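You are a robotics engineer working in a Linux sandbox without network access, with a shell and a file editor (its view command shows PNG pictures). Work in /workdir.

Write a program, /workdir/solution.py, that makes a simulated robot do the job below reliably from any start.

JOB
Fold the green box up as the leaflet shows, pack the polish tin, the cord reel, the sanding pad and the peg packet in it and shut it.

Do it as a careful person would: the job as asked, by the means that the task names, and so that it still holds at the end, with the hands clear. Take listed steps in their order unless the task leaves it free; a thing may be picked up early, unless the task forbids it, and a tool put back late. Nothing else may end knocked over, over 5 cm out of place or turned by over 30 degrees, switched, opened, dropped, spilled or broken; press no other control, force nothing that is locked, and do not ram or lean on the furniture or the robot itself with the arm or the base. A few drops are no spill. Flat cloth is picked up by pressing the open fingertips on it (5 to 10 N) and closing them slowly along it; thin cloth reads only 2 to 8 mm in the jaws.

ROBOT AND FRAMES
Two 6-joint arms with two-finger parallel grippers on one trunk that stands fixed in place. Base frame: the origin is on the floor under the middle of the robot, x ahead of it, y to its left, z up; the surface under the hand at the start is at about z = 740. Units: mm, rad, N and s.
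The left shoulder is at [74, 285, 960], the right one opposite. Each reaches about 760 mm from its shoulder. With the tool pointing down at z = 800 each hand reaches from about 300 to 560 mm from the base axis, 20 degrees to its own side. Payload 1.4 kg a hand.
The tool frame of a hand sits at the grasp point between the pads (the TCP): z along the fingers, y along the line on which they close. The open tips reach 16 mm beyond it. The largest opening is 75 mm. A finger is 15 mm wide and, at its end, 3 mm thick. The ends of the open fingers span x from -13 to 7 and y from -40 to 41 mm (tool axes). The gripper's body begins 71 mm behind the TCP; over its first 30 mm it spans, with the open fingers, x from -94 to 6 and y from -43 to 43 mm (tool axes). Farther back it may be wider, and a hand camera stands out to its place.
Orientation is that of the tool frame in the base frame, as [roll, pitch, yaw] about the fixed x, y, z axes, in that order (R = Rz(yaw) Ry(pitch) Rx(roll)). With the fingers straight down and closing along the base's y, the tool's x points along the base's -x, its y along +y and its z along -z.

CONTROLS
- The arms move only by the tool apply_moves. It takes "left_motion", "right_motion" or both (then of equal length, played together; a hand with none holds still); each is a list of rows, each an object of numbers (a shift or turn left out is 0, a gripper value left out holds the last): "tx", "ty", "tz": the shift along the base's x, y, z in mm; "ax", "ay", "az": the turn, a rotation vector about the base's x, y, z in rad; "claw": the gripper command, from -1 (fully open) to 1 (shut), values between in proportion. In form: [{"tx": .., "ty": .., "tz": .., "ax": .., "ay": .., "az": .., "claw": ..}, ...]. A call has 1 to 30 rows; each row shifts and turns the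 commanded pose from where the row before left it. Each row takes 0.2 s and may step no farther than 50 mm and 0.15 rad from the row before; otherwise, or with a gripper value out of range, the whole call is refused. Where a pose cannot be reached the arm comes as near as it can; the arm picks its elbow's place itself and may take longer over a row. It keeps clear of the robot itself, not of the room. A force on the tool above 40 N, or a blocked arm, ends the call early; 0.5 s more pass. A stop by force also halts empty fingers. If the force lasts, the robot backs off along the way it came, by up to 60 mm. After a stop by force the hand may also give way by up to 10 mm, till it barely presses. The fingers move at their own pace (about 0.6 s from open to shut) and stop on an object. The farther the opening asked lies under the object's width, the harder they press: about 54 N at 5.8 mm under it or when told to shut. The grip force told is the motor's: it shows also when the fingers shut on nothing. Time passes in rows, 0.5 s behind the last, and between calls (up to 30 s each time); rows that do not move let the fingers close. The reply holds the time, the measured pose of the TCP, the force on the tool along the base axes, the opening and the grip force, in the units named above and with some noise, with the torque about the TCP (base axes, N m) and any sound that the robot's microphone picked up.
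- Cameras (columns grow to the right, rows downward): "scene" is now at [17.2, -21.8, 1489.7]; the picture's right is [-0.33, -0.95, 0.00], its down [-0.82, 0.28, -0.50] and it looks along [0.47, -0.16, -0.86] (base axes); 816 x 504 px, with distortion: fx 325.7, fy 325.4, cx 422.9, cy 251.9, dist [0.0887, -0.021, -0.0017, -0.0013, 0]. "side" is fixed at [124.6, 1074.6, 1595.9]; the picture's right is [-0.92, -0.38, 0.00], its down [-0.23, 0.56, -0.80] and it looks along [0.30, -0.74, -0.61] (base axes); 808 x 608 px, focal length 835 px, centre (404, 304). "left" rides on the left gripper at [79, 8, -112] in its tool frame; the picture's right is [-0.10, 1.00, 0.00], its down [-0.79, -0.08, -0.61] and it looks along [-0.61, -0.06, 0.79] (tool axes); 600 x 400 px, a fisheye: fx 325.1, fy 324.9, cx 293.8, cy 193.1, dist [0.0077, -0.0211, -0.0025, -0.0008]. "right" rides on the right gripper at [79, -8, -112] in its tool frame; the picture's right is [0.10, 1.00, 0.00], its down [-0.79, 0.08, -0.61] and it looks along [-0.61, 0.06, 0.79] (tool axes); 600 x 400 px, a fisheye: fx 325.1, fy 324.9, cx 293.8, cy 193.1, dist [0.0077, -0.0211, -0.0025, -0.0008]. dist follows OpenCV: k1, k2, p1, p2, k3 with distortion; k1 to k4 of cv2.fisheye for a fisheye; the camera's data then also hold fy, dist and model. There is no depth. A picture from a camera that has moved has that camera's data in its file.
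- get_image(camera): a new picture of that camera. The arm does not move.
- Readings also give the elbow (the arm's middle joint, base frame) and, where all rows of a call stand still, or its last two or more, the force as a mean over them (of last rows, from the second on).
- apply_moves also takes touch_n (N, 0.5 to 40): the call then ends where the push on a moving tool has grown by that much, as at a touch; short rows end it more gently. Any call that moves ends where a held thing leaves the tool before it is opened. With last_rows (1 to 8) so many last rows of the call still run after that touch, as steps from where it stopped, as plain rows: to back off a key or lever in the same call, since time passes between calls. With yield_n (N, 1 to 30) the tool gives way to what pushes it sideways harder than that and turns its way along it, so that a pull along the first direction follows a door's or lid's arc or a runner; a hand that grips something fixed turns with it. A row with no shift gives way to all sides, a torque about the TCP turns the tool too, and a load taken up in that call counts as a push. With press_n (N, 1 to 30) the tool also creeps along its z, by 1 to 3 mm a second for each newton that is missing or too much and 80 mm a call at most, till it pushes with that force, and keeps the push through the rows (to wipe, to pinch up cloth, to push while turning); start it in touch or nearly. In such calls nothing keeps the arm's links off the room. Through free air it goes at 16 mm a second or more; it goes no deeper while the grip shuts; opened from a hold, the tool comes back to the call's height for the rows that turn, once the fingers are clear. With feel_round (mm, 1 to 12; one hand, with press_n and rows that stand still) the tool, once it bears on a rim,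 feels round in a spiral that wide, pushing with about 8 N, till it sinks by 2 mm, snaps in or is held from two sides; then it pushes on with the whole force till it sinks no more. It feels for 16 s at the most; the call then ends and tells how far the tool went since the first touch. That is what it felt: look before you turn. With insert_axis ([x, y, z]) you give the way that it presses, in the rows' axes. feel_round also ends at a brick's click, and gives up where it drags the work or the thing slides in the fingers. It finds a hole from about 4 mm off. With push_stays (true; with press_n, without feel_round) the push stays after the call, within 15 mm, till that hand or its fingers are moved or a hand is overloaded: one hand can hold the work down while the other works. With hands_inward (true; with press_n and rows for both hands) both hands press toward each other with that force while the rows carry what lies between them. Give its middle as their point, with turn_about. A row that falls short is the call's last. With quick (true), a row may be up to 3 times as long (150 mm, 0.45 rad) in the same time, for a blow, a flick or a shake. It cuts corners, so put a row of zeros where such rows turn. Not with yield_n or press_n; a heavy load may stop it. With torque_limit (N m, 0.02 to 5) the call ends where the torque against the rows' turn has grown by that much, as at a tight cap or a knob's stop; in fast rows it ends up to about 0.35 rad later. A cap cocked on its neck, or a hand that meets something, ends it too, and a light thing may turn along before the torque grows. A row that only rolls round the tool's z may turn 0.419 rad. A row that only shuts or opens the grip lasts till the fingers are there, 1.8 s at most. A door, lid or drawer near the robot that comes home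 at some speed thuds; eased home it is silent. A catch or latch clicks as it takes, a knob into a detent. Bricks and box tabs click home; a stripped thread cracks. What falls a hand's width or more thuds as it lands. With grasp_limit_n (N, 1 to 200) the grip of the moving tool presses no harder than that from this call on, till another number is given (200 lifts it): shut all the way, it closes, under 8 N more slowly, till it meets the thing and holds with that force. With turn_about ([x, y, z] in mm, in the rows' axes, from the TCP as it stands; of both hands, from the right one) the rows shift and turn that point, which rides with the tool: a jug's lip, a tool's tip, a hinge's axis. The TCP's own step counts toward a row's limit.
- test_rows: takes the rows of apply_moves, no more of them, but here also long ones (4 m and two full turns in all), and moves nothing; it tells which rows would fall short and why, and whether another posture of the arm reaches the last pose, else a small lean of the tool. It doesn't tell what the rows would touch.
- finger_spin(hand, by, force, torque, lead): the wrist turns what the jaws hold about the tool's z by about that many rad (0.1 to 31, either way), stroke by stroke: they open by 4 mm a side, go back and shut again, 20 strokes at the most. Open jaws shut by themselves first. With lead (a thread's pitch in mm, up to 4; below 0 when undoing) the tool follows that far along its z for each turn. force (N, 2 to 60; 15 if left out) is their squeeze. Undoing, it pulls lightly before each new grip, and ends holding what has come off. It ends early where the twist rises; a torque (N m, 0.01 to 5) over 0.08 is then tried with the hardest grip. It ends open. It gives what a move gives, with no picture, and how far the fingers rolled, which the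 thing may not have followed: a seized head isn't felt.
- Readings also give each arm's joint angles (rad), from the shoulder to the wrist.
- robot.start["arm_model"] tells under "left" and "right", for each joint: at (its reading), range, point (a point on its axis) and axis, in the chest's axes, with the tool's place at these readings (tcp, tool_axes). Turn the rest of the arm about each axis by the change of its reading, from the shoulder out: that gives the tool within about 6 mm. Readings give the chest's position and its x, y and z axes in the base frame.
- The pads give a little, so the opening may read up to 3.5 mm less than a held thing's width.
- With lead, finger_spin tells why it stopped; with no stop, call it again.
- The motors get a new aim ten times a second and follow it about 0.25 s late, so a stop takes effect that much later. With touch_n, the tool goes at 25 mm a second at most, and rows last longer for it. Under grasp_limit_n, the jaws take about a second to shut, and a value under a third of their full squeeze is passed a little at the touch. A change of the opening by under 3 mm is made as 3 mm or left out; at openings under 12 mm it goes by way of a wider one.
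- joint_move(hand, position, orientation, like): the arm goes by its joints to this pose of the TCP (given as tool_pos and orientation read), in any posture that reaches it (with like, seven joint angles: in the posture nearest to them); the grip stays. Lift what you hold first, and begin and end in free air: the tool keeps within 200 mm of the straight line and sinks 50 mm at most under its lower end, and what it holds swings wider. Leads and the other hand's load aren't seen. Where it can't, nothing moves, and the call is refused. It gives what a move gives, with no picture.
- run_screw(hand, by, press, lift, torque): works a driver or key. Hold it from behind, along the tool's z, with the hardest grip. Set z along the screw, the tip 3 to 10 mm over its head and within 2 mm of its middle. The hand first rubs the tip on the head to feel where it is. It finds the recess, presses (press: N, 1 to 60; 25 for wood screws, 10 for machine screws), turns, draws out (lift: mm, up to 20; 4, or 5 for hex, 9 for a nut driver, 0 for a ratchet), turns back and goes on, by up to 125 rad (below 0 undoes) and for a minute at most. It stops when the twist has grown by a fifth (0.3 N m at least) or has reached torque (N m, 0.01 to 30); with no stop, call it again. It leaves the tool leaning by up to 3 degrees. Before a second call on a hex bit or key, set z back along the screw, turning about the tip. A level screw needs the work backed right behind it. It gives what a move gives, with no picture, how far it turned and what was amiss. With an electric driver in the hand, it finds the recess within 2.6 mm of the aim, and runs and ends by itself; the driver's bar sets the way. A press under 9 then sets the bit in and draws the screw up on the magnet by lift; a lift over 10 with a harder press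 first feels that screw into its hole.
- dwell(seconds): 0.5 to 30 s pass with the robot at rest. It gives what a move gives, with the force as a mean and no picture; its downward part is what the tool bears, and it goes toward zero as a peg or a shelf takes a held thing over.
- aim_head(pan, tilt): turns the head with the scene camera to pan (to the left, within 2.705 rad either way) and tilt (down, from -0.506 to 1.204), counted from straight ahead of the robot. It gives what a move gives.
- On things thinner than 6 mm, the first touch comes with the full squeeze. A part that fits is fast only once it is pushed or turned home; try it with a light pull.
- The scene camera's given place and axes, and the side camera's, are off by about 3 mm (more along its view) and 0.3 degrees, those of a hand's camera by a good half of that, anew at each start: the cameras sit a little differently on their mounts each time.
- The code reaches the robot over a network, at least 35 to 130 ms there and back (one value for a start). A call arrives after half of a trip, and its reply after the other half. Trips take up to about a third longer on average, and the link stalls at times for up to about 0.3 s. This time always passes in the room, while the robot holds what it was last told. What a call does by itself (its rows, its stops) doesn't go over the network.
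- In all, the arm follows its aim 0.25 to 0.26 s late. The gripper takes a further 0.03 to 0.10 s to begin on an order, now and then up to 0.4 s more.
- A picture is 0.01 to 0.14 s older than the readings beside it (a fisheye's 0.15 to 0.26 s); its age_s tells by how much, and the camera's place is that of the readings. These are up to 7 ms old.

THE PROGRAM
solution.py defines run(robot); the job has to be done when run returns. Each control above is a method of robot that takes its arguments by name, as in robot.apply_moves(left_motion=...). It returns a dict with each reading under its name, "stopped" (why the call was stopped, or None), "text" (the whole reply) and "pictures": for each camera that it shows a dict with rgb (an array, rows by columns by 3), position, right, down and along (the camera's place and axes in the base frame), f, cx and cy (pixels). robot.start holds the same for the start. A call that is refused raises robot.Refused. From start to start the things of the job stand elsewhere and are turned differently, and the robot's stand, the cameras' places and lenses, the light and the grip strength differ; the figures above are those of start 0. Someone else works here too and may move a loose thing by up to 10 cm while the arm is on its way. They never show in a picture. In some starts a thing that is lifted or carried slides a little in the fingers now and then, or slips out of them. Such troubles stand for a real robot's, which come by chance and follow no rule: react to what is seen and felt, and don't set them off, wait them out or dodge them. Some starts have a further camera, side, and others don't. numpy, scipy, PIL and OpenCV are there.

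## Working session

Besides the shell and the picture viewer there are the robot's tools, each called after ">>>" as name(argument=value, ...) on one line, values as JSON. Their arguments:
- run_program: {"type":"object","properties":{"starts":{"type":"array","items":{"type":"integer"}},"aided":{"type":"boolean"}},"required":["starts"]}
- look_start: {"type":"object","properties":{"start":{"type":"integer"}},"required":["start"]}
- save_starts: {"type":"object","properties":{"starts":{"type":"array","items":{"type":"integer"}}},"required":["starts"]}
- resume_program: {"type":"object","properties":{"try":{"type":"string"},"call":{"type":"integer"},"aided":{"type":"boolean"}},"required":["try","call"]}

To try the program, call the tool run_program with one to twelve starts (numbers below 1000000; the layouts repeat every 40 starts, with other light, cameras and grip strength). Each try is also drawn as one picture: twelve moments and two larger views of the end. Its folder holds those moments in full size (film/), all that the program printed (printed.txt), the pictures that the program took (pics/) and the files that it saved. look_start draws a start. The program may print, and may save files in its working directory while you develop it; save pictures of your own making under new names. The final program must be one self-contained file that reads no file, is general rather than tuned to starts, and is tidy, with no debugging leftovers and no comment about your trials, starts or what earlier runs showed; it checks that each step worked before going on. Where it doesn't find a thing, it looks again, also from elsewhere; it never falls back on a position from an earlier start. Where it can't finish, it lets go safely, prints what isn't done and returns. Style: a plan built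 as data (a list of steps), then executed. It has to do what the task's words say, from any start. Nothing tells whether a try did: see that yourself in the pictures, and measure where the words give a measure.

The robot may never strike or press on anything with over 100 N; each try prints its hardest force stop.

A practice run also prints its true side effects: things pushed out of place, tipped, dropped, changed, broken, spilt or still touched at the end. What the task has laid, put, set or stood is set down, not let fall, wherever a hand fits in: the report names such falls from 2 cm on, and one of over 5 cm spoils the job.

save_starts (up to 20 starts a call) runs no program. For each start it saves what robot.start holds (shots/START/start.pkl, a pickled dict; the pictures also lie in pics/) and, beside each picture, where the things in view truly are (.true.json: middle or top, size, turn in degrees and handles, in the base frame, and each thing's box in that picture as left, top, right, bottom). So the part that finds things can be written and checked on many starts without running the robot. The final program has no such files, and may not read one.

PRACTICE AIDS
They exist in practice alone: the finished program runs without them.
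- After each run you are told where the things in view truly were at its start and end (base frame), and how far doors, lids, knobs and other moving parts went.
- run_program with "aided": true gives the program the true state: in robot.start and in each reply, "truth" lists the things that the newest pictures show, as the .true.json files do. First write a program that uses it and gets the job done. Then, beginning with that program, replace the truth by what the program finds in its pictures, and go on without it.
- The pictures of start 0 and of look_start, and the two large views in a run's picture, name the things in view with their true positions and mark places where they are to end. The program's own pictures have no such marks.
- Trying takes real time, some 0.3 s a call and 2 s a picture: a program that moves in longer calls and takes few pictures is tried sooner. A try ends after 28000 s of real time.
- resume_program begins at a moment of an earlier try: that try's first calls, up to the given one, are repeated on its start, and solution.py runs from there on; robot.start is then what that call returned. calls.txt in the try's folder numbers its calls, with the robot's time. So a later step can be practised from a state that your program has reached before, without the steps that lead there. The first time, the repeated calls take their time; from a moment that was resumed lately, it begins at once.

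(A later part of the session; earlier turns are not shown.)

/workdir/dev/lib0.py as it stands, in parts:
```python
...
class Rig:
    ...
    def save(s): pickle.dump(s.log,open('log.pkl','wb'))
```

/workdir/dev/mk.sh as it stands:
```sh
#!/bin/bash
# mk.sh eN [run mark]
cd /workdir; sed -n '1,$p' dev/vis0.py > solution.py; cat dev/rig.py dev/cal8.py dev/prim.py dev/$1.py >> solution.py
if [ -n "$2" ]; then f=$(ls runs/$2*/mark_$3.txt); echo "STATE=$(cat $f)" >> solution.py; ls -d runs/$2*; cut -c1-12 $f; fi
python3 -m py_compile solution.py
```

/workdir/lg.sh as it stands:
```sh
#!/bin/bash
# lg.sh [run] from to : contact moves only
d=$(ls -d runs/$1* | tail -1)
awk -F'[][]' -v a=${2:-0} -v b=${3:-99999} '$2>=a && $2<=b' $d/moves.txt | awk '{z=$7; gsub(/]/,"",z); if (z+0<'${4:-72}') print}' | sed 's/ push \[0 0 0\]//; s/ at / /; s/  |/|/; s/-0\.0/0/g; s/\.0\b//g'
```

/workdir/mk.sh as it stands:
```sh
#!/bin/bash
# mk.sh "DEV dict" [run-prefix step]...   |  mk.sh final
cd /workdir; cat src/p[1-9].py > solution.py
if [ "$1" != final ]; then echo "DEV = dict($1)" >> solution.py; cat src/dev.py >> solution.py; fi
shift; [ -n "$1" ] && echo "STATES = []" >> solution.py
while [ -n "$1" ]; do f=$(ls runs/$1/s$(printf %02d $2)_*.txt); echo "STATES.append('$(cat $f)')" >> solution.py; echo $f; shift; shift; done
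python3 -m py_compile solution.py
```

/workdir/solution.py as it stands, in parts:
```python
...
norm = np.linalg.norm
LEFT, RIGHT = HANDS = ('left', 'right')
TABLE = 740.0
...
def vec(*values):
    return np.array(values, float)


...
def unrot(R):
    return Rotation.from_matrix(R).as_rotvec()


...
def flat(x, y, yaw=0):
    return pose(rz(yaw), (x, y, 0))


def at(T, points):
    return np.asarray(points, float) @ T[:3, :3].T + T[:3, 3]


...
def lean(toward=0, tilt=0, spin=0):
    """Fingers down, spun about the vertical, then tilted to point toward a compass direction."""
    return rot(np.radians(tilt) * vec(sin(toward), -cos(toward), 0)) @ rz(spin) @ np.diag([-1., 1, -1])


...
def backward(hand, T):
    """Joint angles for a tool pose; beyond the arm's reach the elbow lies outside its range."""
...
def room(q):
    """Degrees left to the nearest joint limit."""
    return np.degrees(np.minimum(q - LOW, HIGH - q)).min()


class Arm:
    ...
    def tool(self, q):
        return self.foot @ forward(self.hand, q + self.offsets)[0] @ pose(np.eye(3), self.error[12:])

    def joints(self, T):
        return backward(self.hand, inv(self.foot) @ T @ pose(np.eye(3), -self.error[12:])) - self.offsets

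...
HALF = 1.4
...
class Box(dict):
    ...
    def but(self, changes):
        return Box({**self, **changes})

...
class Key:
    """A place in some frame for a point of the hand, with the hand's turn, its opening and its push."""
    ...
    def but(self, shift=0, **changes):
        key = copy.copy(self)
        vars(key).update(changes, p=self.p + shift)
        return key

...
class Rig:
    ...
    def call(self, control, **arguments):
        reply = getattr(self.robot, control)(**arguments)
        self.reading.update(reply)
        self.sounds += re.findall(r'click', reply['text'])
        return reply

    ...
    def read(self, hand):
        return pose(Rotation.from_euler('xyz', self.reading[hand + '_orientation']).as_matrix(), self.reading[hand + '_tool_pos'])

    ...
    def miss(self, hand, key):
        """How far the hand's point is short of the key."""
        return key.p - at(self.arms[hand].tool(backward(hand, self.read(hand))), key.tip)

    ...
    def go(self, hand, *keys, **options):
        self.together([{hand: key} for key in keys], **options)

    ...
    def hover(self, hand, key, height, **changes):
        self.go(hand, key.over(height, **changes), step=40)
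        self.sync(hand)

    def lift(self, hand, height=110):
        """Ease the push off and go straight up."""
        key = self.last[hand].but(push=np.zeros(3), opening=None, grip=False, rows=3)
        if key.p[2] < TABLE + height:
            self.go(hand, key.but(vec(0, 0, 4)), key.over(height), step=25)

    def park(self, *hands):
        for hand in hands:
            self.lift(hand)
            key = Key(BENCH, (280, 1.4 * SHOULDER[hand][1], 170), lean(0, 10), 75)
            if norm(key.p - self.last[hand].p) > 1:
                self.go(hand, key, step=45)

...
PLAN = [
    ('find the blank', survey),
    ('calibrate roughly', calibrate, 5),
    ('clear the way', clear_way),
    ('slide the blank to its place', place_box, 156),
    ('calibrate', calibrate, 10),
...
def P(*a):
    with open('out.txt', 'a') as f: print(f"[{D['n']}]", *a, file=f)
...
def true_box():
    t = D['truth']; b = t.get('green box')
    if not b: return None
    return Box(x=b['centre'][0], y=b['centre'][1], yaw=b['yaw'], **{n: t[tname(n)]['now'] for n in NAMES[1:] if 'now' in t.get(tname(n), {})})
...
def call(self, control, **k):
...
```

```bash
cd /workdir; for s in 0:516:530 8:394:407 2:523:537 4:455:480; do IFS=: read a b c <<< $s; echo "--- $a"; ./lg.sh 068_start$a $b $c 200 | cut -c1-150; done; grep -A12 "=== 14" runs/068_start4/out.txt | cut -c1-170
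```

```text
--- 0
[517] R 14 [-45 -182 100] miss [0.6 -2.7 0.7] ang [-0.6 -0.2 0.2] F [-1 1 2] lag 0 3 o 46 
[518] R 7 [-45 -132 24] miss [0.3 4.2 -0.1] ang [0.7 0.6 -0.6] F [3 -3 -2] lag 0 5 o 46 
[519] R 8 [-45 -88 30] miss [1.1 1.3 -1.4] ang [0.8 0.7 0] push [0 5 0] F [0 -5 0] lag 1 14 o 46.2 
[520] R 3 [-44 -88 29] miss [1.5 0.5 -1.1] ang [0.9 1 0] push [0 5 -3] F [1 -5 4] lag 1 10 o 40.6 
[521] R 3 [-44 -88 27] miss [1.8 -0.8 -1.7] ang [0.8 0.5 -0.4] push [0 4 -4] F [2 -3 6] lag 0 9 o 37.3 
[522] R 2 [-43 -88 22] miss [2.1 0.4 -2.5] ang [0.8 0.5 -0.2] push [0 3 -4] F [-1 -4 6] lag 1 11 o 28.4 
[523] R 3 [-43 -88 20] miss [0.4 1.4 -2.1] ang [0.5 0.2 -0.2] push [0 2 -4] F [0 1 -1] lag 1 12 o 19.2 STOP
[524] L 4 [-87 34 9] miss [-0.7 -1 0.8] ang [0.1 -0.2 0] push [0 0 -15] F [-2 3 18] lag 2 52 o 2.2 
[525] R 2 [-43 -88 20] miss [2.1 0.5 0.2] ang [0.3 0.2 -0.3] push [0 2 -4] F [1 -3 3] lag 1 9 o 19.2 
[526] R 1 [-43 -88 22] miss [2 0.5 2.2] ang [0.3 0.2 -0.3] push [0 2 -4] F [0 -3 2] lag 1 8 o 19.2 
[527] R 5 [-45 -88 20] miss [0.3 -0.9 2.7] ang [0.1 -0.1 -0.3] push [0 0 -8] F [1 -2 4] lag 2 31 o 12.8 
[528] L 14 [-87 34 100] miss [3.6 -4.8 49.9] ang [0.9 0.7 -0.1] F [1 0 -1] lag 10 50 o 40.1 
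[529] L 6 [-91 39 110] miss [-1.1 0.3 57.3] ang [0.6 0.3 0] F [0 -1 0] lag 12 57 o 40.1 
--- 8
[394] R 13 [-45 -182 100] miss [-2.5 0.2 2] ang [-0.1 -0.2 0.2] F [4 -1 -1] lag 0 3 o 46.2 
[395] R 7 [-45 -132 24] miss [2 1.1 0.2] ang [0.2 0.6 -0.4] F [0 0 2] lag 0 2 o 46.2 
[396] R 7 [-45 -88 30] miss [2.7 -1.7 -1.7] ang [0.4 0.4 0] push [0 5 0] F [-1 -4 1] lag 1 10 o 46.2 
[397] R 1 [-43 -88 29] miss [4.6 -1.6 -1.3] ang [0.1 0.9 0] push [0 5 0] F [-2 -5 1] lag 1 11 o 46.2 
[398] R 3 [-41 -88 29] miss [5.8 -1.4 -1.2] ang [0.8 1.3 0.2] push [0 5 -3] F [1 -6 3] lag 1 8 o 40.5 
[399] R 3 [-39 -88 27] miss [6.1 -0.8 -1.2] ang [0.9 1.2 0.3] push [0 4 -4] F [-1 -4 5] lag 1 9 o 35.7 
[400] R 2 [-39 -87 23] miss [5.5 0.1 -2] ang [0.2 1 0.3] push [0 3 -4] F [-1 -3 6] lag 1 9 o 28.2 
[401] R 3 [-39 -88 20] miss [3.4 1.5 -2.7] ang [0 0.2 0] push [0 2 -4] F [1 0 0] lag 1 11 o 18.9 STOP
[402] L 4 [-86 35 9] miss [-2 -0.4 1.2] ang [-0.1 -0.7 0.1] push [0 0 -15] F [1 0 17] lag 3 50 o 2.1 
[403] R 2 [-39 -88 20] miss [3.9 0.3 0.9] ang [-0.1 0.9 0.1] push [0 2 -4] F [0 1 4] lag 1 7 o 18.9 
[404] R 1 [-41 -88 23] miss [2.8 0 3.2] ang [-0.1 0.8 0.1] push [0 2 -4] F [1 2 2] lag 1 6 o 18.9 
[405] R 5 [-45 -88 20] miss [-1.3 -4.2 1.1] ang [-0.4 0.7 -0.2] push [0 0 -8] F [-1 -5 3] lag 1 33 o 15.6 
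[406] L 4 [-84 36 8] miss [5.2 -5.4 5.6] ang [1 0.4 -0.1] F [-1 -1 2] lag 0 9 o 12.3 
--- 2
--- 4
[455] R 7 [-45 -88 30] miss [-0.4 3.1 -0.5] ang [-0.1 0.7 -0.4] push [0 5 0] F [-1 -8 3] lag 2 14 o 45.8 
[456] R 3 [-45 -88 30] miss [-0.8 3.2 -1.2] ang [-0.1 0.6 -0.5] push [0 5 -3] F [4 -8 4] lag 1 13 o 38.2 
[457] R 3 [-46 -88 27] miss [-1 2.1 -2.6] ang [0.2 0.2 -0.3] push [0 4 -4] F [-1 -5 6] lag 1 13 o 35.4 
[458] R 2 [-46 -88 22] miss [-0.9 1.8 -3.6] ang [0.1 -0.1 -0.1] push [0 3 -4] F [1 -2 5] lag 1 14 o 28.1 
[459] R 3 [-46 -88 19] miss [-0.1 0.8 -2.4] ang [0.1 -0.4 0] push [0 2 -4] F [-3 -4 8] lag 1 12 o 19.5 
[460] R 5 [-45 -88 20] miss [0.1 0.7 1] ang [0.2 -0.2 -0.2] push [0 0 -8] F [-2 -2 9] lag 2 33 o 12.7 
[461] L 15 [-86 34 100] miss [1.2 -0.6 2.4] ang [0.1 0.4 0.1] F [1 0 0] lag 0 3 o 40 
[463] L 22 [-25 -55 20] miss [1.6 -0.7 0.2] ang [-0.2 0.1 0.2] F [-1 1 1] lag 0 2 o 0 
[464] L 11 [-25 -76 5] miss [2.4 3.9 5.6] ang [0.2 -0.5 -1] push [0 -4 -12] F [3 1 8] lag 3 50 o 0 
[465] R 9 [-45 -94 70] miss [1.2 2.9 3.7] ang [-0.1 0.4 0.1] F [0 1 -1] lag 0 5 o 19.5 
[466] R 5 [-45 -78 70] miss [0.6 0.3 -0.5] ang [0 -0.1 -0.2] F [-3 -1 1] lag 0 1 o 0 
[467] R 3 [-45 -78 60] miss [-1.3 0.7 -0.3] ang [0 0.1 0.3] F [-1 0 0] lag 0 2 o 0 
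[468] R 4 [-45 -78 54] miss [0 0.5 6.3] ang [0 0.3 0.2] push [0 0 -5] F [-3 -1 1] lag 0 9 o 0 
[469] R 4 [-45 -78 53] miss [1.4 -1.8 14.4] ang [0 0.6 0.2] push [0 1 -12] F [-1 0 5] lag 2 23 o 0 
[470] R 4 [-45 -78 52] miss [5 -5 26.1] ang [0.4 1.1 0.6] push [0 2 -20] F [4 4 7] lag 3 38 o 0 
[471] R 4 [-45 -78 51] miss [8.6 -3.2 34.5] ang [-0.4 1.5 1] push [0 3 -28] F [-2 1 11] lag 4 51 o 0 
[472] R 4 [-45 -78 50] miss [8.4 -4.1 35.4] ang [-0.4 1.3 1] push [0 3 -34] F [0 1 17] lag 5 67 o 0 
[473] R 9 [-45 -106 110] miss [0.3 -3 2.1] ang [0.1 0.9 0.3] F [1 1 0] lag 0 4 o 0 
[474] L 10 [-25 0 100] miss [-2.1 1.4 1.8] ang [0.4 0.1 -0.1] F [1 -1 -1] lag 0 3 o 0 
[475] L 4 [-25 0 110] miss [-1.1 0.8 3.3] ang [0.4 0.1 -0.2] F [1 0 -1] lag 0 4 o 0 
[476] L 17 [-28 391 130] miss [-2.5 2.5 -0.8] ang [-0.2 -0.6 -0.2] F [0 0 0] lag 0 4 o 74.9 
[477] R 13 [-48 -249 130] miss [-1 0 0.2] ang [-0.3 0.1 0.1] F [1 0 0] lag 0 1 o 74.9 
[447] === 14 roll the inner wall over and lock it t=785 real=1150
[452]   track r at 391,17,2 err -3.2,4.7,-0.3  sh=0.55
[462]   track  at 391,18,2 err -3.0,3.3,-0.2 FW=91 WT=58 IW=121 nfe=90 sh=0.86
[480]   track lr at 390,-3,4 err -3.1,3.5,-0.3 FW=52(-10) WT=33(+56) IW=71(+19) nfe=88(+6) ffe=89(+7) sh=0.69
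[480]   TROUBLE the tabs have not clicked
[483]   track  at 390,-3,4 err -3.0,3.1,-0.3  sh=0.89
[488]   track r at 388,-4,3 err -3.0,2.1,0.4 WT=33(+5) sh=0.72
[500]   track  at 388,-3,3 err -3.2,3.3,0.4 FW=91 WT=58 IW=121 sh=0.79
[518]   track lr at 388,-18,5 err -2.9,2.7,0.1 FW=52(-10) WT=33(+55) IW=71(+19) ffe=89(+7) sh=0.68
[518]   TROUBLE the tabs have not clicked
[518] FAILED roll the inner wall over and lock it the tabs have not clicked
```

```bash
cd /workdir; ls runs/068_start12/pics | grep scene.png | tr '\n' ' '; python3 - <<'E'
from PIL import Image
import glob
f=sorted(glob.glob('runs/068_start12/pics/*_scene.png'))
ims=[Image.open(x).crop((130,0,730,400)) for x in (f[-21],f[-20],f[-18],f[-1])]
W=Image.new('RGB',(1200,800))
for i,m in enumerate(ims): W.paste(m,(600*(i%2),400*(i//2)))
W.save('tmp/m.png')
E
```

```text
000_scene.png 005_scene.png 006_scene.png 007_scene.png 048_scene.png 049_scene.png 064_scene.png 080_scene.png 094_scene.png 095_scene.png 109_scene.png 123_scene.png 132_scene.png 145_scene.png 162_scene.png 179_scene.png 195_scene.png 210_scene.png 222_scene.png 235_scene.png 251_scene.png 263_scene.png 264_scene.png 280_scene.png 291_scene.png 306_scene.png 317_scene.png 328_scene.png 339_scene.png 350_scene.png 365_scene.png 376_scene.png 387_scene.png 
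```

View /workdir/tmp/m.png

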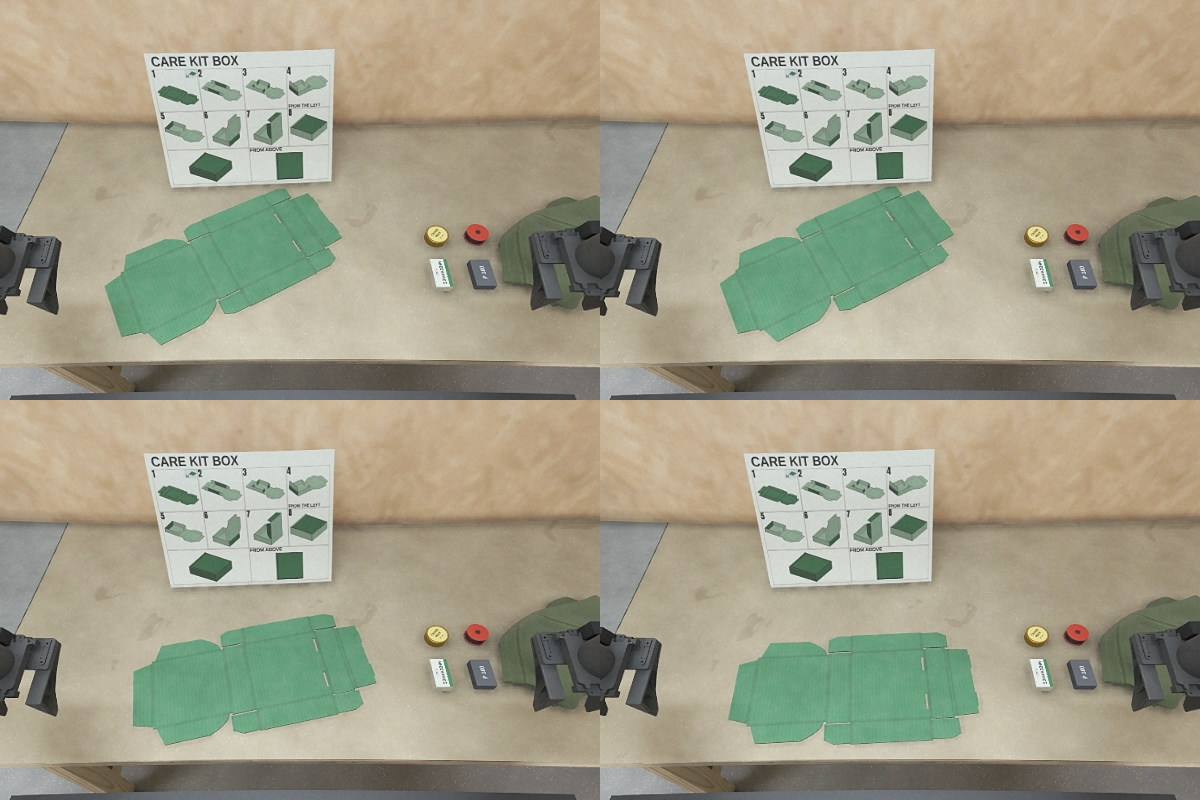

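```bash
cd /workdir; ./mk.sh "only=1" 068_start12 3; cat >> solution.py <<'E'
def test(rig):
    def true():
        rig.call('get_image', camera='scene'); t = true_box(); rig.box = rig.box.but({n: t[n] for n in ('x','y','yaw')}); return t
    def trial(hand, uv, spin, tilt, force, d, opening=40):
        t0 = true(); F0 = rig.box.frame
        key = Key(F0, (*uv, 2*HALF), lean(spin, tilt, spin), opening, tip=(-3 + tilt / 3, 0, 16))
        if room(rig.arms[hand].joints(key.pose)) < 5: P('unreach', hand, uv, spin, tilt); return
        rig.hover(hand, key, 70)
        rig.go(hand, key.but(vec(0,0,6)), key.but(push=vec(0,0,-force), rows=3))
        p0 = key.p - rig.miss(hand, key); d = vec(*d, 0)
        end = key.but(d, push=vec(0,0,-force) + 0.5*force*d/norm(d), rows=6)
        rig.go(hand, end, end.but(rows=2))
        p1 = key.p - rig.miss(hand, key); F = np.array(rig.reading[hand+'_wrist_force'])
        lag = np.degrees(backward(hand, rig.command[hand]) - backward(hand, rig.read(hand)))
        rig.go(hand, key.but(p1-p0, push=vec(0,0,-force), rows=3)); rig.lift(hand)
        true(); c = at(rig.box.frame, (*uv,0)) - at(F0, (*uv,0))
        P(hand, uv, 'spin', spin, 'tilt', tilt, 'f', force, 'o', opening, 'ask', d[:2], 'tip', (p1-p0)[:2], 'card', c[:2], 'z', round(p1[2]-TABLE,1), 'F', F, 'lag', lag[3:], 'box', round(rig.box['x']), round(rig.box['y']), round(rig.box['yaw']))
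    trial(LEFT, (0,50), 0, 0, 6, (-50,-60))
    trial(LEFT, (0,50), -90, 0, 6, (0,-50))
    trial(LEFT, (0,265), 0, 0, 6, (40,0))
    trial(LEFT, (0,265), 0, 0, 3, (30,0))
    trial(LEFT, (0,265), 0, 0, 12, (30,0))
    trial(LEFT, (0,170), 0, 0, 6, (0,-30))
    trial(LEFT, (0,170), 0, 0, 6, (0,30), 0)
    trial(LEFT, (0,170), 0, 12, 6, (-30,0))
    trial(LEFT, (0,170), 0, 25, 6, (-30,0))
    trial(LEFT, (0,170), 0, 25, 6, (30,0))
    trial(LEFT, (0,170), 0, -15, 6, (-30,0))
    trial(LEFT, (0,170), -90, 25, 6, (0,-30))
    trial(LEFT, (0,170), -90, 25, 12, (0,-30))
    rig.park(LEFT)
    trial(RIGHT, (0,-50), 0, 0, 6, (-30,0))
    trial(RIGHT, (0,-50), 0, 0, 6, (0,-30))
    trial(RIGHT, (0,-50), 0, 12, 6, (30,0))
    trial(RIGHT, (0,-50), 0, 25, 6, (-30,0))
    trial(RIGHT, (0,-50), 0, 25, 12, (-30,0))
    trial(RIGHT, (0,-50), 90, 25, 6, (0,30))
PLAN[3] = ('test', test)
E
```

```text
runs/068_start12/s03_101.txt
```

>>> resume_program(try="068_start12", call=101, aided=true)

```text
start 12: the program ran to its end; ended at 315 s after 112 calls; force stops 0; side effects: none; picture: runs/069_start12/film.png
truly, at the start (base frame, mm): green box middle [495.0, 210.0, 741.0], turned 29.0 degrees; polish tin middle [511.0, -243.0, 750.0], turned -45.0 degrees; green box inside top [494.0, 211.0, 743.0], turned 29.0 degrees; cord reel middle [519.0, -69.0, 751.0], turned -44.0 degrees; sanding pad middle [299.0, 9.0, 750.0], turned 103.0 degrees; peg packet middle [341.0, -93.0, 750.0], turned 132.0 degrees; green box left side middle [398.0, 157.0, 741.0], turned to 0.0 degrees (shut 90.0, open 0.0); green box left back ear middle [345.0, 254.0, 741.0], turned to 0.0 degrees (shut 90.0, open 0.0); green box back wall middle [442.0, 307.0, 741.0],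 turned to -0.0 degrees (shut 90.0, open 0.0); green box left front ear middle [452.0, 58.0, 741.0], turned to -0.0 degrees (shut 90.0, open 0.0); green box left lid wing middle [302.0, 355.0, 741.0], turned to 0.0 degrees (shut 90.0, open 0.0); green box front wall middle [548.0, 113.0, 741.0], turned to -0.0 degrees (shut 90.0, open 0.0); green box lid middle [392.0, 400.0, 741.0], turned to 0.0 degrees (shut 90.0, open 0.0); green box wall top middle [561.0, 89.0, 741.0], turned to -0.0 degrees (shut 90.0, open 0.0); green box inner wall middle [574.0, 65.0, 741.0], turned to 0.0 degrees (shut 90.0, open 0.0); green box right side middle [592.0, 263.0, 741.0], turned to 0.0 degrees (shut 90.0, open 0.0)
truly, at the end (base frame, mm): green box middle [455.0, 99.0, 741.0], turned 28.0 degrees; polish tin middle [536.0, -338.0, 750.0], turned -45.0 degrees; green box inside top [454.0, 101.0, 743.0], turned 28.0 degrees; cord reel middle [539.0, -429.0, 751.0], turned -45.0 degrees; sanding pad middle [433.0, -414.0, 750.0], turned 0.0 degrees; peg packet middle [432.0, -325.0, 750.0], turned -180.0 degrees; green box front wall middle [507.0, 1.0, 742.0], turned to 0.1 degrees (shut 90.0, open 0.0); green box wall top middle [520.0, -23.0, 742.0], turned to 0.0 degrees (shut 90.0, open 0.0); green box left side middle [357.0, 47.0, 742.0], turned to 0.3 degrees (shut 90.0, open 0.0); green box left front ear middle [410.0, -52.0, 742.0], turned to 0.2 degrees (shut 90.0, open 0.0); green box inner wall middle [533.0, -46.0, 742.0], turned to 0.0 degrees (shut 90.0, open 0.0); green box right side middle [552.0, 151.0, 742.0], turned to 0.3 degrees (shut 90.0, open 0.0); green box right front ear middle [605.0, 52.0, 742.0], turned to 0.2 degrees (shut 90.0, open 0.0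); green box lid flap middle [305.0, 379.0, 742.0], turned to 0.5 degrees (shut 90.0, open 0.0); green box back wall middle [402.0, 197.0, 742.0], turned to 0.0 degrees (shut 90.0, open 0.0); green box left back ear middle [305.0, 144.0, 742.0], turned to 0.2 degrees (shut 90.0, open 0.0)
truly, parts that move: green box left side turns from 90 (shut) to 0 (open) degrees: 0 at the start, 0 to 0.3 on the way, 0.3 at the end; green box left back ear turns from 90 (shut) to 0 (open) degrees: 0 at the start, 0 to 0.2 on the way, 0.2 at the end; green box back wall turns from 90 (shut) to 0 (open) degrees: -0 at the start, -0.1 to -0 on the way, 0 at the end; green box left front ear turns from 90 (shut) to 0 (open) degrees: -0 at the start, -0 to 0.2 on the way, 0.2 at the end; green box left lid wing turns from 90 (shut) to 0 (open) degrees: 0 at the start, 0 to 0.7 on the way, 0.7 at the end; green box front wall turns from 90 (shut) to 0 (open) degrees: -0 at the start, -0 to 0.2 on the way, 0.1 at the end; green box lid turns from 90 (shut) to 0 (open) degrees: 0 at the start, 0 to 0.1 on the way, 0.1 at the end; green box wall top turns from 90 (shut) to 0 (open) degrees: -0 at the start, -0 to -0 on the way, 0 at the end
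```

```bash
cd /workdir; cut -c1-190 $(ls -d runs/* | tail -1)/out.txt
```

```text
[101] === 3 test t=162 real=0
[108] left (0, 50) spin 0 tilt 0 f 6 o 40 ask [-50.0 -60.0] tip [-41.5 -59.4] card [-29.2 -40.6] z 4.6 F [1.0 2.9 8.4] lag [1.1 -2.0 0.0] box 465 169 28
[115] left (0, 50) spin -90 tilt 0 f 6 o 40 ask [0.0 -50.0] tip [-4.2 -45.2] card [-3.0 -28.0] z 4.8 F [-1.5 3.1 5.6] lag [-3.1 -3.3 -0.8] box 462 141 28
[122] left (0, 265) spin 0 tilt 0 f 6 o 40 ask [40.0 0.0] tip [25.5 -3.6] card [20.2 0.2] z 6.0 F [-3.9 0.5 7.8] lag [-6.2 0.1 -0.8] box 474 137 26
[129] left (0, 265) spin 0 tilt 0 f 3 o 40 ask [30.0 0.0] tip [17.5 -2.5] card [12.2 -1.0] z 6.3 F [-2.6 0.7 5.4] lag [-4.4 -0.0 -0.5] box 482 134 25
[136] left (0, 265) spin 0 tilt 0 f 12 o 40 ask [30.0 0.0] tip [16.5 -3.9] card [8.0 -3.0] z 5.3 F [-5.9 -0.1 11.2] lag [-10.1 -0.4 -1.3] box 490 131 25
[143] left (0, 170) spin 0 tilt 0 f 6 o 40 ask [0.0 -30.0] tip [0.2 -29.0] card [2.0 -21.0] z 4.9 F [0.1 4.0 7.9] lag [-1.2 -1.9 -0.7] box 492 110 25
[150] left (0, 170) spin 0 tilt 0 f 6 o 0 ask [0.0 30.0] tip [-0.5 23.0] card [-1.0 15.0] z 5.0 F [0.4 -3.2 6.9] lag [-0.9 4.6 0.6] box 491 125 25
[157] left (0, 170) spin 0 tilt 12 f 6 o 40 ask [-30.0 0.0] tip [-21.7 0.6] card [-14.7 0.7] z 6.1 F [3.9 0.6 5.2] lag [4.6 -0.5 0.0] box 479 127 26
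[164] left (0, 170) spin 0 tilt 25 f 6 o 40 ask [-30.0 0.0] tip [-18.3 0.6] card [-12.7 1.7] z 5.1 F [4.1 0.1 5.9] lag [6.7 -1.1 -0.2] box 469 130 27
[171] left (0, 170) spin 0 tilt 25 f 6 o 40 ask [30.0 0.0] tip [23.3 -1.3] card [21.7 -1.7] z 5.3 F [-5.6 0.5 11.9] lag [-4.5 0.5 -0.6] box 488 127 26
[178] left (0, 170) spin 0 tilt -15 f 6 o 40 ask [-30.0 0.0] tip [-29.4 -0.3] card [-25.3 -0.7] z 4.6 F [2.9 0.9 9.0] lag [0.9 0.7 0.3] box 468 129 28
[185] left (0, 170) spin -90 tilt 25 f 6 o 40 ask [0.0 -30.0] tip [0.8 -28.2] card [1.4 -19.4] z 5.7 F [-1.2 3.0 7.9] lag [0.2 -1.9 -1.0] box 472 111 29
[192] left (0, 170) spin -90 tilt 25 f 12 o 40 ask [0.0 -30.0] tip [-0.4 -26.7] card [2.0 -18.0] z 4.2 F [-0.5 6.7 15.1] lag [0.2 -3.9 -0.9] box 474 93 29
[194] unreach right (0, -50) 0 0
[195] unreach right (0, -50) 0 0
[196] unreach right (0, -50) 0 12
[203] right (0, -50) spin 0 tilt 25 f 6 o 40 ask [-30.0 0.0] tip [-18.8 4.9] card [-11.0 4.0] z 1.1 F [4.4 -0.2 6.2] lag [5.0 1.9 0.3] box 463 97 29
[207]   TEXT stopped in row 8 (right hand): the arm was blocked (hand on something outside)
[208]   TEXT stopped in row 6 (right hand): the arm was blocked (hand on something outside)
[212] right (0, -50) spin 0 tilt 25 f 12 o 40 ask [-30.0 0.0] tip [-19.8 0.7] card [-8.8 1.6] z -1.0 F [6.6 -2.8 14.5] lag [7.0 3.9 0.5] box 455 99 28
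[213] unreach right (0, -50) 90 25
[213] END t=315 real=242
```

```bash
cd /workdir; for s in 8 4 2; do sed -n '/=== 3 /,/=== 4 /p' runs/068_start$s/out.txt | cut -c1-100; grep edge runs/068_start$s/out.txt | cut -c1-120; a=$(grep "=== 3 " runs/068_start$s/out.txt | tr -d '[]' | cut -d' ' -f1); ./lg.sh 068_start$s $a $((a+11)) | cut -c1-130; done
```

```text
[75] === 3 slide the blank to its place t=113 real=157
[86]   track  at 377,5,2 err 3.0,-2.7,-0.3  sh=0.99
[86] === 4 calibrate t=137 real=185
[4]   edge (np.float64(192.0), np.float64(1.3877787807814457e-17)) at 384,-27,3 err -4.1,-0.7,-0.3 
[78] L 6 [0 265 3] miss [0.5 -1 -0.2] ang [0.1 0.3 -0.1] push [0 0 -6] F [-1 0 6] lag 1 11 o 39.9 
[78] R 6 [0 50 3] miss [4.5 3.1 0.3] ang [-0.5 0.7 0.3] push [0 0 -6] F [1 1 8] lag 0 27 o 40.5 
[79] L 6 [-3 305 3] miss [0 4 0.2] ang [-1.4 0.2 0.2] push [-1 3 -6] F [1 -2 6] lag 3 20 o 39.9 
[79] R 6 [-13 90 3] miss [1.7 5.5 -0.7] ang [-0.8 0.2 -0.1] push [-1 2 -6] F [0 -5 7] lag 1 28 o 40.2 
[80] L 3 [-3 309 3] miss [0.4 3.9 0] ang [-1.3 0.3 0.4] push [-1 3 -6] F [0 -3 6] lag 3 19 o 39.9 
[80] R 3 [-12 96 3] miss [3.8 6.6 0.1] ang [-1 0.5 0] push [-1 2 -6] F [-1 -5 9] lag 1 26 o 40.2 
[81] L 3 [-3 305 3] miss [0.3 2.2 0] ang [-1.1 0.2 0.1] push [0 0 -6] F [-1 1 7] lag 1 11 o 39.9 
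[81] R 3 [-13 90 3] miss [1.2 2.6 0] ang [-0.7 0.1 -0.1] push [0 0 -6] F [0 0 10] lag 0 30 o 40.2 
[77] === 3 slide the blank to its place t=120 real=165
[88]   track  at 449,20,4 err -3.4,4.0,-0.1  sh=0.98
[88] === 4 calibrate t=146 real=197
[4]   edge (np.float64(284.0), np.float64(-0.01999999999999999)) at 446,99,24 err 4.8,10.8,-0.4 
[80] L 7 [0 170 3] miss [4.2 -1.9 1.6] ang [0.3 0.9 -0.1] push [0 0 -6] F [0 1 7] lag 0 9 o 39.8 
[80] R 7 [0 -165 3] miss [1.4 1.7 -1.4] ang [-0.1 0.6 0] push [0 0 -6] F [0 0 10] lag 0 37 o 40 
[81] L 15 [30 71 3] miss [4.7 -8 1.3] ang [2.3 0.4 0.7] push [0 -3 -6] F [-2 4 4] lag 3 18 o 39.8 
[81] R 15 [-104 -236 3] miss [-13.8 -1.9 0.1] ang [1.3 -2.9 0.2] push [-2 -1 -6] F [4 1 6] lag 6 58 o 40.3 
[82] L 3 [35 63 3] miss [5.5 -5.2 1.4] ang [1.9 0.8 0.2] push [0 -3 -6] F [-2 4 4] lag 3 16 o 39.8 
[82] R 3 [-118 -238 3] miss [-14.8 0.2 0.1] ang [0.8 -3.1 -0.1] push [-2 -1 -6] F [5 0 4] lag 6 58 o 40.3 
[83] L 3 [30 71 3] miss [-0.8 -0.1 1.8] ang [1.1 -0.2 0] push [0 0 -6] F [4 -4 4] lag 1 19 o 39.8 
[83] R 3 [-104 -236 3] miss [-2.7 -0.9 -0.5] ang [1 -0.9 -0.1] push [0 0 -6] F [-3 0 7] lag 2 30 o 40 
[102] === 3 slide the blank to its place t=147 real=202
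[113]   track  at 373,31,5 err 1.8,1.3,0.1  sh=0.99
[126]   track  at 372,13,1 err 1.0,1.4,0.3  sh=0.99
[126] === 4 calibrate t=197 real=263
[4]   edge (np.float64(192.0), np.float64(-0.01999999999999999)) at 372,109,8 err 3.0,-3.2,-0.3 
```

```bash
cd /workdir; ./mk.sh "only=1" 068_start12 3; cat >> solution.py <<'E'
def test(rig):
    def true():
        rig.call('get_image', camera='scene'); t = true_box(); rig.box = rig.box.but({n: t[n] for n in ('x','y','yaw')}); return t
    def trial(hand, uv, spin, tilt, force, d, turn, opening=75):
        t0 = true(); F0 = rig.box.frame
        def key(t, **k): return Key(F0 @ flat(uv[0]+t*d[0], uv[1]+t*d[1], t*turn), (0,0, 2*HALF), lean(spin, tilt, spin), opening, tip=(-3 + tilt / 3, 0, 16), **k)
        if min(room(rig.arms[hand].joints(key(t).pose)) for t in (0,1)) < 5: P('unreach', hand, uv, spin, tilt); return
        rig.hover(hand, key(0), 70)
        rig.go(hand, key(0).but(vec(0,0,6)), key(0, push=(0,0,-force), rows=3))
        e = vec(*d)/(norm(d)+3)*force/2
        rig.go(hand, *[key(t, push=(*e,-force)) for t in np.linspace(0,1,6)[1:]], key(1, push=(*e,-force), rows=2), step=12)
        m = rig.miss(hand, key(1)); tool = rig.arms[hand].tool(backward(hand, rig.read(hand)))[:3,:3] @ key(1).R.T
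        rig.go(hand, key(1, push=(0,0,-force), rows=3)); rig.lift(hand)
        t1 = true(); c = (at(rig.box.frame, (*uv,0)) - at(F0, (*uv,0))) @ F0[:3,:3]
        P(hand, uv, 'spin', spin, 'tilt', tilt, 'f', force, 'o', opening, 'ask', d, turn, 'miss', m, np.degrees(unrot(tool)), 'card', c[:2], round(t1['yaw']-t0['yaw'],1), 'box', round(rig.box['x']), round(rig.box['y']), round(rig.box['yaw']))
    trial(LEFT, (0,50), 0, 0, 6, (-90,-80), 0)
    trial(LEFT, (0,50), 0, 0, 6, (0,0), -30)
    trial(LEFT, (0,50), 0, 0, 12, (0,0), 30)
    trial(LEFT, (0,50), 0, 0, 20, (0,0), -30)
    trial(LEFT, (0,50), 0, 0, 12, (0,-50), 20)
    trial(LEFT, (0,50), 0, 20, 12, (0,0), -25)
    trial(LEFT, (0,200), 0, 0, 12, (-40,0), 20)
    trial(LEFT, (0,50), -90, 0, 12, (0,0), -25)
PLAN[3] = ('test', test)
E
```

```text
runs/068_start12/s03_101.txt
```

>>> resume_program(try="068_start12", call=101, aided=true)

```text
start 12: the program ran to its end; ended at 242 s after 56 calls; force stops 0; side effects: none; picture: runs/070_start12/film.png
truly, at the start (base frame, mm): green box middle [495.0, 210.0, 741.0], turned 29.0 degrees; polish tin middle [511.0, -243.0, 750.0], turned -45.0 degrees; green box inside top [494.0, 211.0, 743.0], turned 29.0 degrees; cord reel middle [519.0, -69.0, 751.0], turned -44.0 degrees; sanding pad middle [299.0, 9.0, 750.0], turned 103.0 degrees; peg packet middle [341.0, -93.0, 750.0], turned 132.0 degrees; green box left side middle [398.0, 157.0, 741.0], turned to 0.0 degrees (shut 90.0, open 0.0); green box left back ear middle [345.0, 254.0, 741.0], turned to 0.0 degrees (shut 90.0, open 0.0); green box back wall middle [442.0, 307.0, 741.0], turned to -0.0 degrees (shut 90.0, open 0.0); green box left front ear middle [452.0, 58.0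, 741.0], turned to -0.0 degrees (shut 90.0, open 0.0); green box left lid wing middle [302.0, 355.0, 741.0], turned to 0.0 degrees (shut 90.0, open 0.0); green box front wall middle [548.0, 113.0, 741.0], turned to -0.0 degrees (shut 90.0, open 0.0); green box lid middle [392.0, 400.0, 741.0], turned to 0.0 degrees (shut 90.0, open 0.0); green box wall top middle [561.0, 89.0, 741.0], turned to -0.0 degrees (shut 90.0, open 0.0); green box inner wall middle [574.0, 65.0, 741.0], turned to 0.0 degrees (shut 90.0, open 0.0); green box right side middle [592.0, 263.0, 741.0], turned to 0.0 degrees (shut 90.0, open 0.0)
truly, at the end (base frame, mm): green box middle [480.0, 91.0, 741.0], turned 31.0 degrees; polish tin middle [536.0, -338.0, 750.0], turned -45.0 degrees; green box inside top [479.0, 92.0, 743.0], turned 31.0 degrees; cord reel middle [539.0, -429.0, 751.0], turned -45.0 degrees; sanding pad middle [433.0, -414.0, 750.0], turned 0.0 degrees; peg packet middle [432.0, -325.0, 750.0], turned -180.0 degrees; green box back wall middle [424.0, 186.0, 741.0], turned to 0.0 degrees (shut 90.0, open 0.0); green box right back ear middle [519.0, 242.0, 742.0], turned to 0.3 degrees (shut 90.0, open 0.0); green box right side middle [576.0, 147.0, 742.0], turned to 0.3 degrees (shut 90.0, open 0.0); green box left back ear middle [329.0, 129.0, 742.0], turned to 0.2 degrees (shut 90.0, open 0.0); green box left side middle [385.0, 34.0, 742.0], turned to 0.3 degrees (shut 90.0, open 0.0); green box lid middle [370.0, 277.0, 741.0], turned to -0.0 degrees (shut 90.0, open 0.0); green box front wall middle [537.0, -5.0, 742.0], turned to 0.2 degrees (shut 90.0, open 0.0); green box right lid wing middle [455.0, 331.0, 742.0], turned to 0.3 degrees (shut 90.0, open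 0.0); green box left lid wing middle [282.0, 229.0, 742.0], turned to 0.3 degrees (shut 90.0, open 0.0); green box wall top middle [551.0, -28.0, 742.0], turned to 0.0 degrees (shut 90.0, open 0.0)
truly, parts that move: green box left side turns from 90 (shut) to 0 (open) degrees: 0 at the start, 0 to 0.3 on the way, 0.3 at the end; green box left back ear turns from 90 (shut) to 0 (open) degrees: 0 at the start, 0 to 0.3 on the way, 0.2 at the end; green box back wall turns from 90 (shut) to 0 (open) degrees: -0 at the start, -0.1 to 0.3 on the way, 0 at the end; green box left front ear turns from 90 (shut) to 0 (open) degrees: -0 at the start, -0 to -0 on the way, -0 at the end; green box left lid wing turns from 90 (shut) to 0 (open) degrees: 0 at the start, 0 to 0.3 on the way, 0.3 at the end; green box front wall turns from 90 (shut) to 0 (open) degrees: -0 at the start, -0 to 0.2 on the way, 0.2 at the end; green box lid turns from 90 (shut) to 0 (open) degrees: 0 at the start, -0.4 to 0.1 on the way, -0 at the end; green box wall top turns from 90 (shut) to 0 (open) degrees: -0 at the start, -0 to -0 on the way, 0 at the end
```

```bash
cd /workdir; cut -c1-190 $(ls -d runs/* | tail -1)/out.txt
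```

```text
[101] === 3 test t=162 real=0
[108] left (0, 50) spin 0 tilt 0 f 6 o 75 ask (-90, -80) 0 miss [-6.4 -1.2 -1.9] [0.3 -0.5 0.5] card [-63.2 -62.6] -4.0 box 467 123 25
[115] left (0, 50) spin 0 tilt 0 f 6 o 75 ask (0, 0) -30 miss [13.3 -1.9 -1.7] [0.4 3.2 1.3] card [0.9 -0.4] 0.0 box 468 123 25
[122] left (0, 50) spin 0 tilt 0 f 12 o 75 ask (0, 0) 30 miss [2.9 -1.5 0.0] [-0.2 0.8 -1.7] card [0.0 0.0] 0.0 box 468 123 25
[129] left (0, 50) spin 0 tilt 0 f 20 o 75 ask (0, 0) -30 miss [5.9 -3.0 1.6] [0.4 1.7 2.8] card [0.0 0.0] 0.0 box 468 123 25
[136] left (0, 50) spin 0 tilt 0 f 12 o 75 ask (0, -50) 20 miss [1.8 0.1 -1.4] [-0.0 0.9 0.6] card [7.2 -32.4] 1.0 box 489 97 26
[143] left (0, 50) spin 0 tilt 20 f 12 o 75 ask (0, 0) -25 miss [-1.7 -0.5 -1.5] [-0.0 -0.6 1.6] card [0.0 0.0] 0.0 box 489 97 26
[150] left (0, 200) spin 0 tilt 0 f 12 o 75 ask (-40, 0) 20 miss [-3.3 -3.3 -0.0] [1.5 -0.9 -2.0] card [-28.2 -2.2] 5.0 box 480 91 31
[157] left (0, 50) spin -90 tilt 0 f 12 o 75 ask (0, 0) -25 miss [8.3 -12.5 -0.4] [3.8 1.6 1.1] card [0.0 0.0] 0.0 box 480 91 31
[157] END t=242 real=131
```

```bash
cd /workdir; sed -n '/=== 10 /,/=== 11 /p' runs/068_start2/out.txt | cut -c1-110;  ./lg.sh 068_start2 346 392 | cut -c1-130; echo; ./lg.sh 068_start0 380 392 | cut -c1-130
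```

```text
[347] === 10 fold the near back ear in t=570 real=824
[352]   track l at 374,6,-1 err 1.4,1.9,0.2 ns=86 sh=0.83
[369]   track lr at 374,6,-1 err 0.7,1.5,0.0 ns=90 nbe=82(+4) sh=0.78
[374]   track l at 374,6,-1 err 1.6,2.3,0.1 ns=86 sh=0.83
[390]   track lr at 374,6,-1 err 0.9,2.3,0.2 ns=90 sh=0.75
[390]   TROUBLE the near back ear does not stay in
[393]   track  at 374,6,-1 err 0.9,1.5,0.2  sh=0.96
[398]   track l at 372,6,-1 err 2.3,2.3,0.1 ns=85 sh=0.83
[414]   track lr at 372,7,-1 err 1.0,1.7,0.0 ns=90 nbe=86 sh=0.80
[414] === 11 fold the far front ear in t=704 real=1036

[381] L 5 [-128 84 16] miss [-1 3.1 -0.3] ang [-0.3 -0.2 0] F [1 0 2] lag 0 3 o 0 
[382] L 11 [-68 119 20] miss [-2.2 4.9 -2.7] ang [-0.8 -0.9 -0.6] push [1 -1 0] F [0 1 2] lag 0 7 o 0 
[383] L 5 [-49 89 19] miss [0.1 3.7 -1.3] ang [-0.7 0.2 -0.2] push [0 -1 0] F [2 2 -1] lag 0 2 o 0 
[384] L 5 [-58 59 19] miss [3.6 2.2 1.2] ang [-0.4 0.9 0] push [-1 -1 0] F [2 2 1] lag 0 4 o 0 
[385] L 5 [-66 49 21] miss [-3.4 -9.6 2] ang [0.8 0.5 2] push [-1 0 0] F [4 9 3] lag 1 15 o 0 
[386] L 2 [-72 38 22] miss [-8.6 -21.9 1.7] ang [2.2 0.3 3.2] push [-1 0 0] F [4 14 4] lag 2 27 o 0 
```

```bash
cd /workdir; for s in 0:244:276 ; do IFS=: read a b c <<< $s; echo "--- $a"; ./lg.sh 068_start$a $b $c | cut -c1-130; done; for s in 0 8 4 2; do echo $s $(awk '$2=="L"||$2=="R"' runs/068_start$s/moves.txt | grep -F -- "-18]" | awk '{printf "%s ", $NF}' | cut -c1-900); done
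```

```text
--- 0
[245] L 10 [66 40 3] miss [0.6 -2 -0.8] ang [1.2 -0.7 -0.7] push [0 0 -18] F [1 -1 20] lag 2 74 o 74.6 
[246] L 3 [66 40 3] miss [-2.3 -1.1 -0.7] ang [1 -0.9 -0.8] push [0 0 -18] F [4 -2 20] lag 2 76 o 67.8 
[247] L 6 [66 40 3] miss [2.8 -2.2 1.1] ang [1.6 -0.3 0.6] push [0 0 -18] F [-3 1 22] lag 5 104 o 57.5 
[248] L 9 [66 40 3] miss [-1.9 -2 -0.6] ang [0.8 -1.1 -0.7] push [0 0 -18] F [-1 0 18] lag 1 75 o 74.9 
[249] L 3 [66 40 3] miss [-3 -0.6 -0.9] ang [0.5 -1.2 -0.9] push [0 0 -18] F [2 0 20] lag 1 76 o 67.7 
[250] L 6 [66 40 3] miss [2.3 -2.4 1.5] ang [1.2 -0.5 0.6] push [0 0 -18] F [-3 1 23] lag 5 104 o 55.9 
[251] L 9 [66 40 3] miss [-2.5 -1.3 -0.8] ang [0.8 -1.5 -1] push [0 0 -18] F [-1 1 19] lag 1 76 o 74.9 
[252] L 3 [66 40 3] miss [-7.4 -0.1 -0.9] ang [0.1 -1.8 -0.6] push [0 0 -18] F [4 -1 18] lag 1 79 o 64.2 
[253] L 4 [66 40 3] miss [-11.1 -0.7 -2.5] ang [-0.3 -2.8 -0.5] push [0 0 -18] F [0 2 20] lag 3 88 o 59.8 
[254] L 4 [66 40 3] miss [-15.3 1.7 1.2] ang [-0.2 -3.5 1] push [0 0 -18] F [-1 1 18] lag 1 76 o 54.2 
[255] L 4 [66 40 3] miss [-19.6 -0.3 -2.6] ang [0 -4.8 -0.7] push [0 0 -18] F [4 1 20] lag 3 94 o 50 
[256] L 4 [66 40 3] miss [-22.9 1.9 0.7] ang [-1.1 -5 1] push [0 0 -18] F [2 1 15] lag 2 81 o 45.8 
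[257] L 4 [68 40 3] miss [-22.7 -0.4 -2.7] ang [0 -6 -1.3] push [0 0 -18] F [2 1 20] lag 4 97 o 44.9 
[258] L 4 [69 40 3] miss [-23.2 1.8 0.5] ang [-0.8 -5.2 1.1] push [0 0 -18] F [1 -1 17] lag 2 82 o 44.5 
[259] L 4 [69 40 3] miss [-22.2 -0.6 -3.1] ang [-0.1 -5.9 -1.4] push [0 0 -18] F [4 1 19] lag 4 97 o 44.2 
[260] L 4 [69 40 3] miss [-22.1 1.8 0.3] ang [-0.6 -5 1] push [0 0 -18] F [3 1 17] lag 2 82 o 43.6 
[261] L 4 [69 40 3] miss [-21.8 -0.1 -3.2] ang [0.5 -6.3 -1.9] push [0 0 -18] F [4 1 19] lag 4 97 o 43.4 
[262] L 4 [69 40 3] miss [-21 1.9 0.2] ang [-0.7 -5 0.9] push [0 0 -18] F [2 1 17] lag 2 81 o 43.3 
[263] L 3 [66 40 3] miss [-15.8 0.9 -1] ang [0.4 -4.6 -1.2] push [0 0 -18] F [3 -2 18] lag 1 84 o 58.8 
[264] L 6 [66 40 3] miss [-13.6 0 1.8] ang [-0.1 -3.7 1] push [0 0 -18] F [2 0 16] lag 10 115 o 48.2 
[265] L 9 [66 40 3] miss [-17 1.7 -1.1] ang [0 -4.7 -1.1] push [0 0 -18] F [3 -2 19] lag 1 85 o 74.4 
[266] L 3 [66 40 3] miss [-10.2 1.7 -0.7] ang [-0.2 -3.3 -0.9] push [0 0 -18] F [-3 2 19] lag 1 81 o 44 
[267] L 4 [69 40 3] miss [-19.4 0.4 -2.7] ang [-0.2 -4.9 -0.7] push [0 0 -18] F [2 1 19] lag 4 95 o 43.7 
[268] L 4 [69 40 3] miss [-19.5 3.4 0.6] ang [-0.5 -4.9 -0.5] push [0 0 -18] F [3 -1 18] lag 2 81 o 43.4 
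[269] L 4 [69 40 3] miss [-19.6 0.8 -3] ang [-0.1 -5.3 -0.8] push [0 0 -18] F [4 0 19] lag 4 96 o 43.3 
[270] L 4 [69 40 3] miss [-19.2 3.1 0.5] ang [-0.8 -4.8 -0.4] push [0 0 -18] F [2 1 17] lag 2 80 o 43 
[271] L 4 [69 40 3] miss [-19.6 1.2 -3] ang [0.3 -4.9 -0.7] push [0 0 -18] F [5 1 19] lag 3 96 o 42.8 
[272] L 4 [69 40 3] miss [-19.4 3.1 0.5] ang [-0.7 -4.9 -0.4] push [0 0 -18] F [1 1 17] lag 2 81 o 42.5 
[273] L 4 [70 40 3] miss [-19.6 0.5 -2.6] ang [0 -5.3 -0.7] push [0 0 -18] F [3 0 19] lag 4 96 o 42.4 
[274] L 4 [70 40 3] miss [-19.9 3.3 0.6] ang [-0.7 -5.1 -0.7] push [0 0 -18] F [3 -2 18] lag 2 81 o 42 
[275] L 4 [70 40 3] miss [-13.9 0.8 -2.4] ang [-0.4 -4 -0.1] push [0 0 -18] F [4 0 18] lag 4 92 o 26.6 
[276] L 4 [76 40 3] miss [-7.7 3.5 1.1] ang [0.5 -3 -1.1] push [0 0 -18] F [4 -3 19] lag 2 76 o 0 
0 74.6 67.4 58.6 74.6 60.8 51.4 74.3 52.9 48.8 40.7 24.0 6.4 5.2 2.5 74.6 67.8 57.5 74.9 67.7 55.9 74.9 64.2 59.8 54.2 50.0 45.8 44.9 44.5 44.2 43.6 43.4 43.3 58.8 48.2 74.4 44.0 43.7 43.4 43.3 43.0 42.8 42.5 42.4 42.0 26.6 0.0 74.6 66.1 54.6 74.9 65.5 55.2 74.8 59.8 50.8 41.0 34.1 21.0 2.4 74.8 66.7 56.0 74.3 62.2 50.8 74.6 58.6 55.0 51.1 50.4 48.4 47.6 46.4 45.1 43.4 39.7 36.8 58.6 48.8 74.6 54.5 45.0 43.4 41.6 40.3 37.0 32.8 19.9 2.4
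8 74.7 65.4 54.3 74.4 64.2 55.5 74.7 56.7 54.3 48.3 36.3 21.0 2.7 74.7 69.3 59.1 74.7 66.0 56.7 75.0 57.0 47.1 37.5 25.2 2.4 74.7 63.9 51.9 74.7 58.5 47.4 74.4 56.7 52.2 50.7 49.5 47.4 45.6 42.0 37.2 34.2 23.7 3.0
4 72.8 62.7 52.5 74.9 59.3 49.4 74.4 55.1 47.6 42.6 35.1 27.6 12.5 2.6 74.4 71.2 60.6 74.9 71.5 60.8 74.4 71.8 69.9 68.4 63.4 62.9 50.4 74.9 49.7 45.2 44.2 42.4 41.3 40.3 38.7 37.4 34.6 32.8 29.4 58.5 48.1 74.9 55.4 42.9 41.1 38.0 31.5 22.4 2.6 74.6 66.8 56.9 74.6 60.6 48.6 74.6 55.4 54.6 52.8 51.2 50.7 49.9 47.6 46.5 45.0 41.3 40.3 59.3 46.5 74.6 54.3 45.8 44.2 43.2 42.4 41.3 40.3 38.5 36.1 31.7 29.4 58.5 48.6 74.6 54.9 43.4 40.8 38.5 31.5 16.6 2.6
2 74.6 69.9 61.2 74.6 66.3 56.6 74.4 59.0 48.8 29.6 17.2 16.0 15.5 13.4 12.6 10.7 10.3 2.3 74.8 64.4 54.9 74.8 59.1 48.5 74.8 58.8 42.2 39.3 29.9 10.7 2.9 74.8 68.2 55.9 74.9 63.7 51.4 74.4 55.9 54.9 54.3 54.0 52.9 52.3 51.0 49.5 47.8 45.2 43.2 59.3 49.4 74.4 50.2 49.8 48.8 48.4 47.8 47.1 46.3 44.5 41.5 36.9 26.7 59.1 48.6 74.4 54.2 43.7 40.2 35.8 21.1 2.7
```

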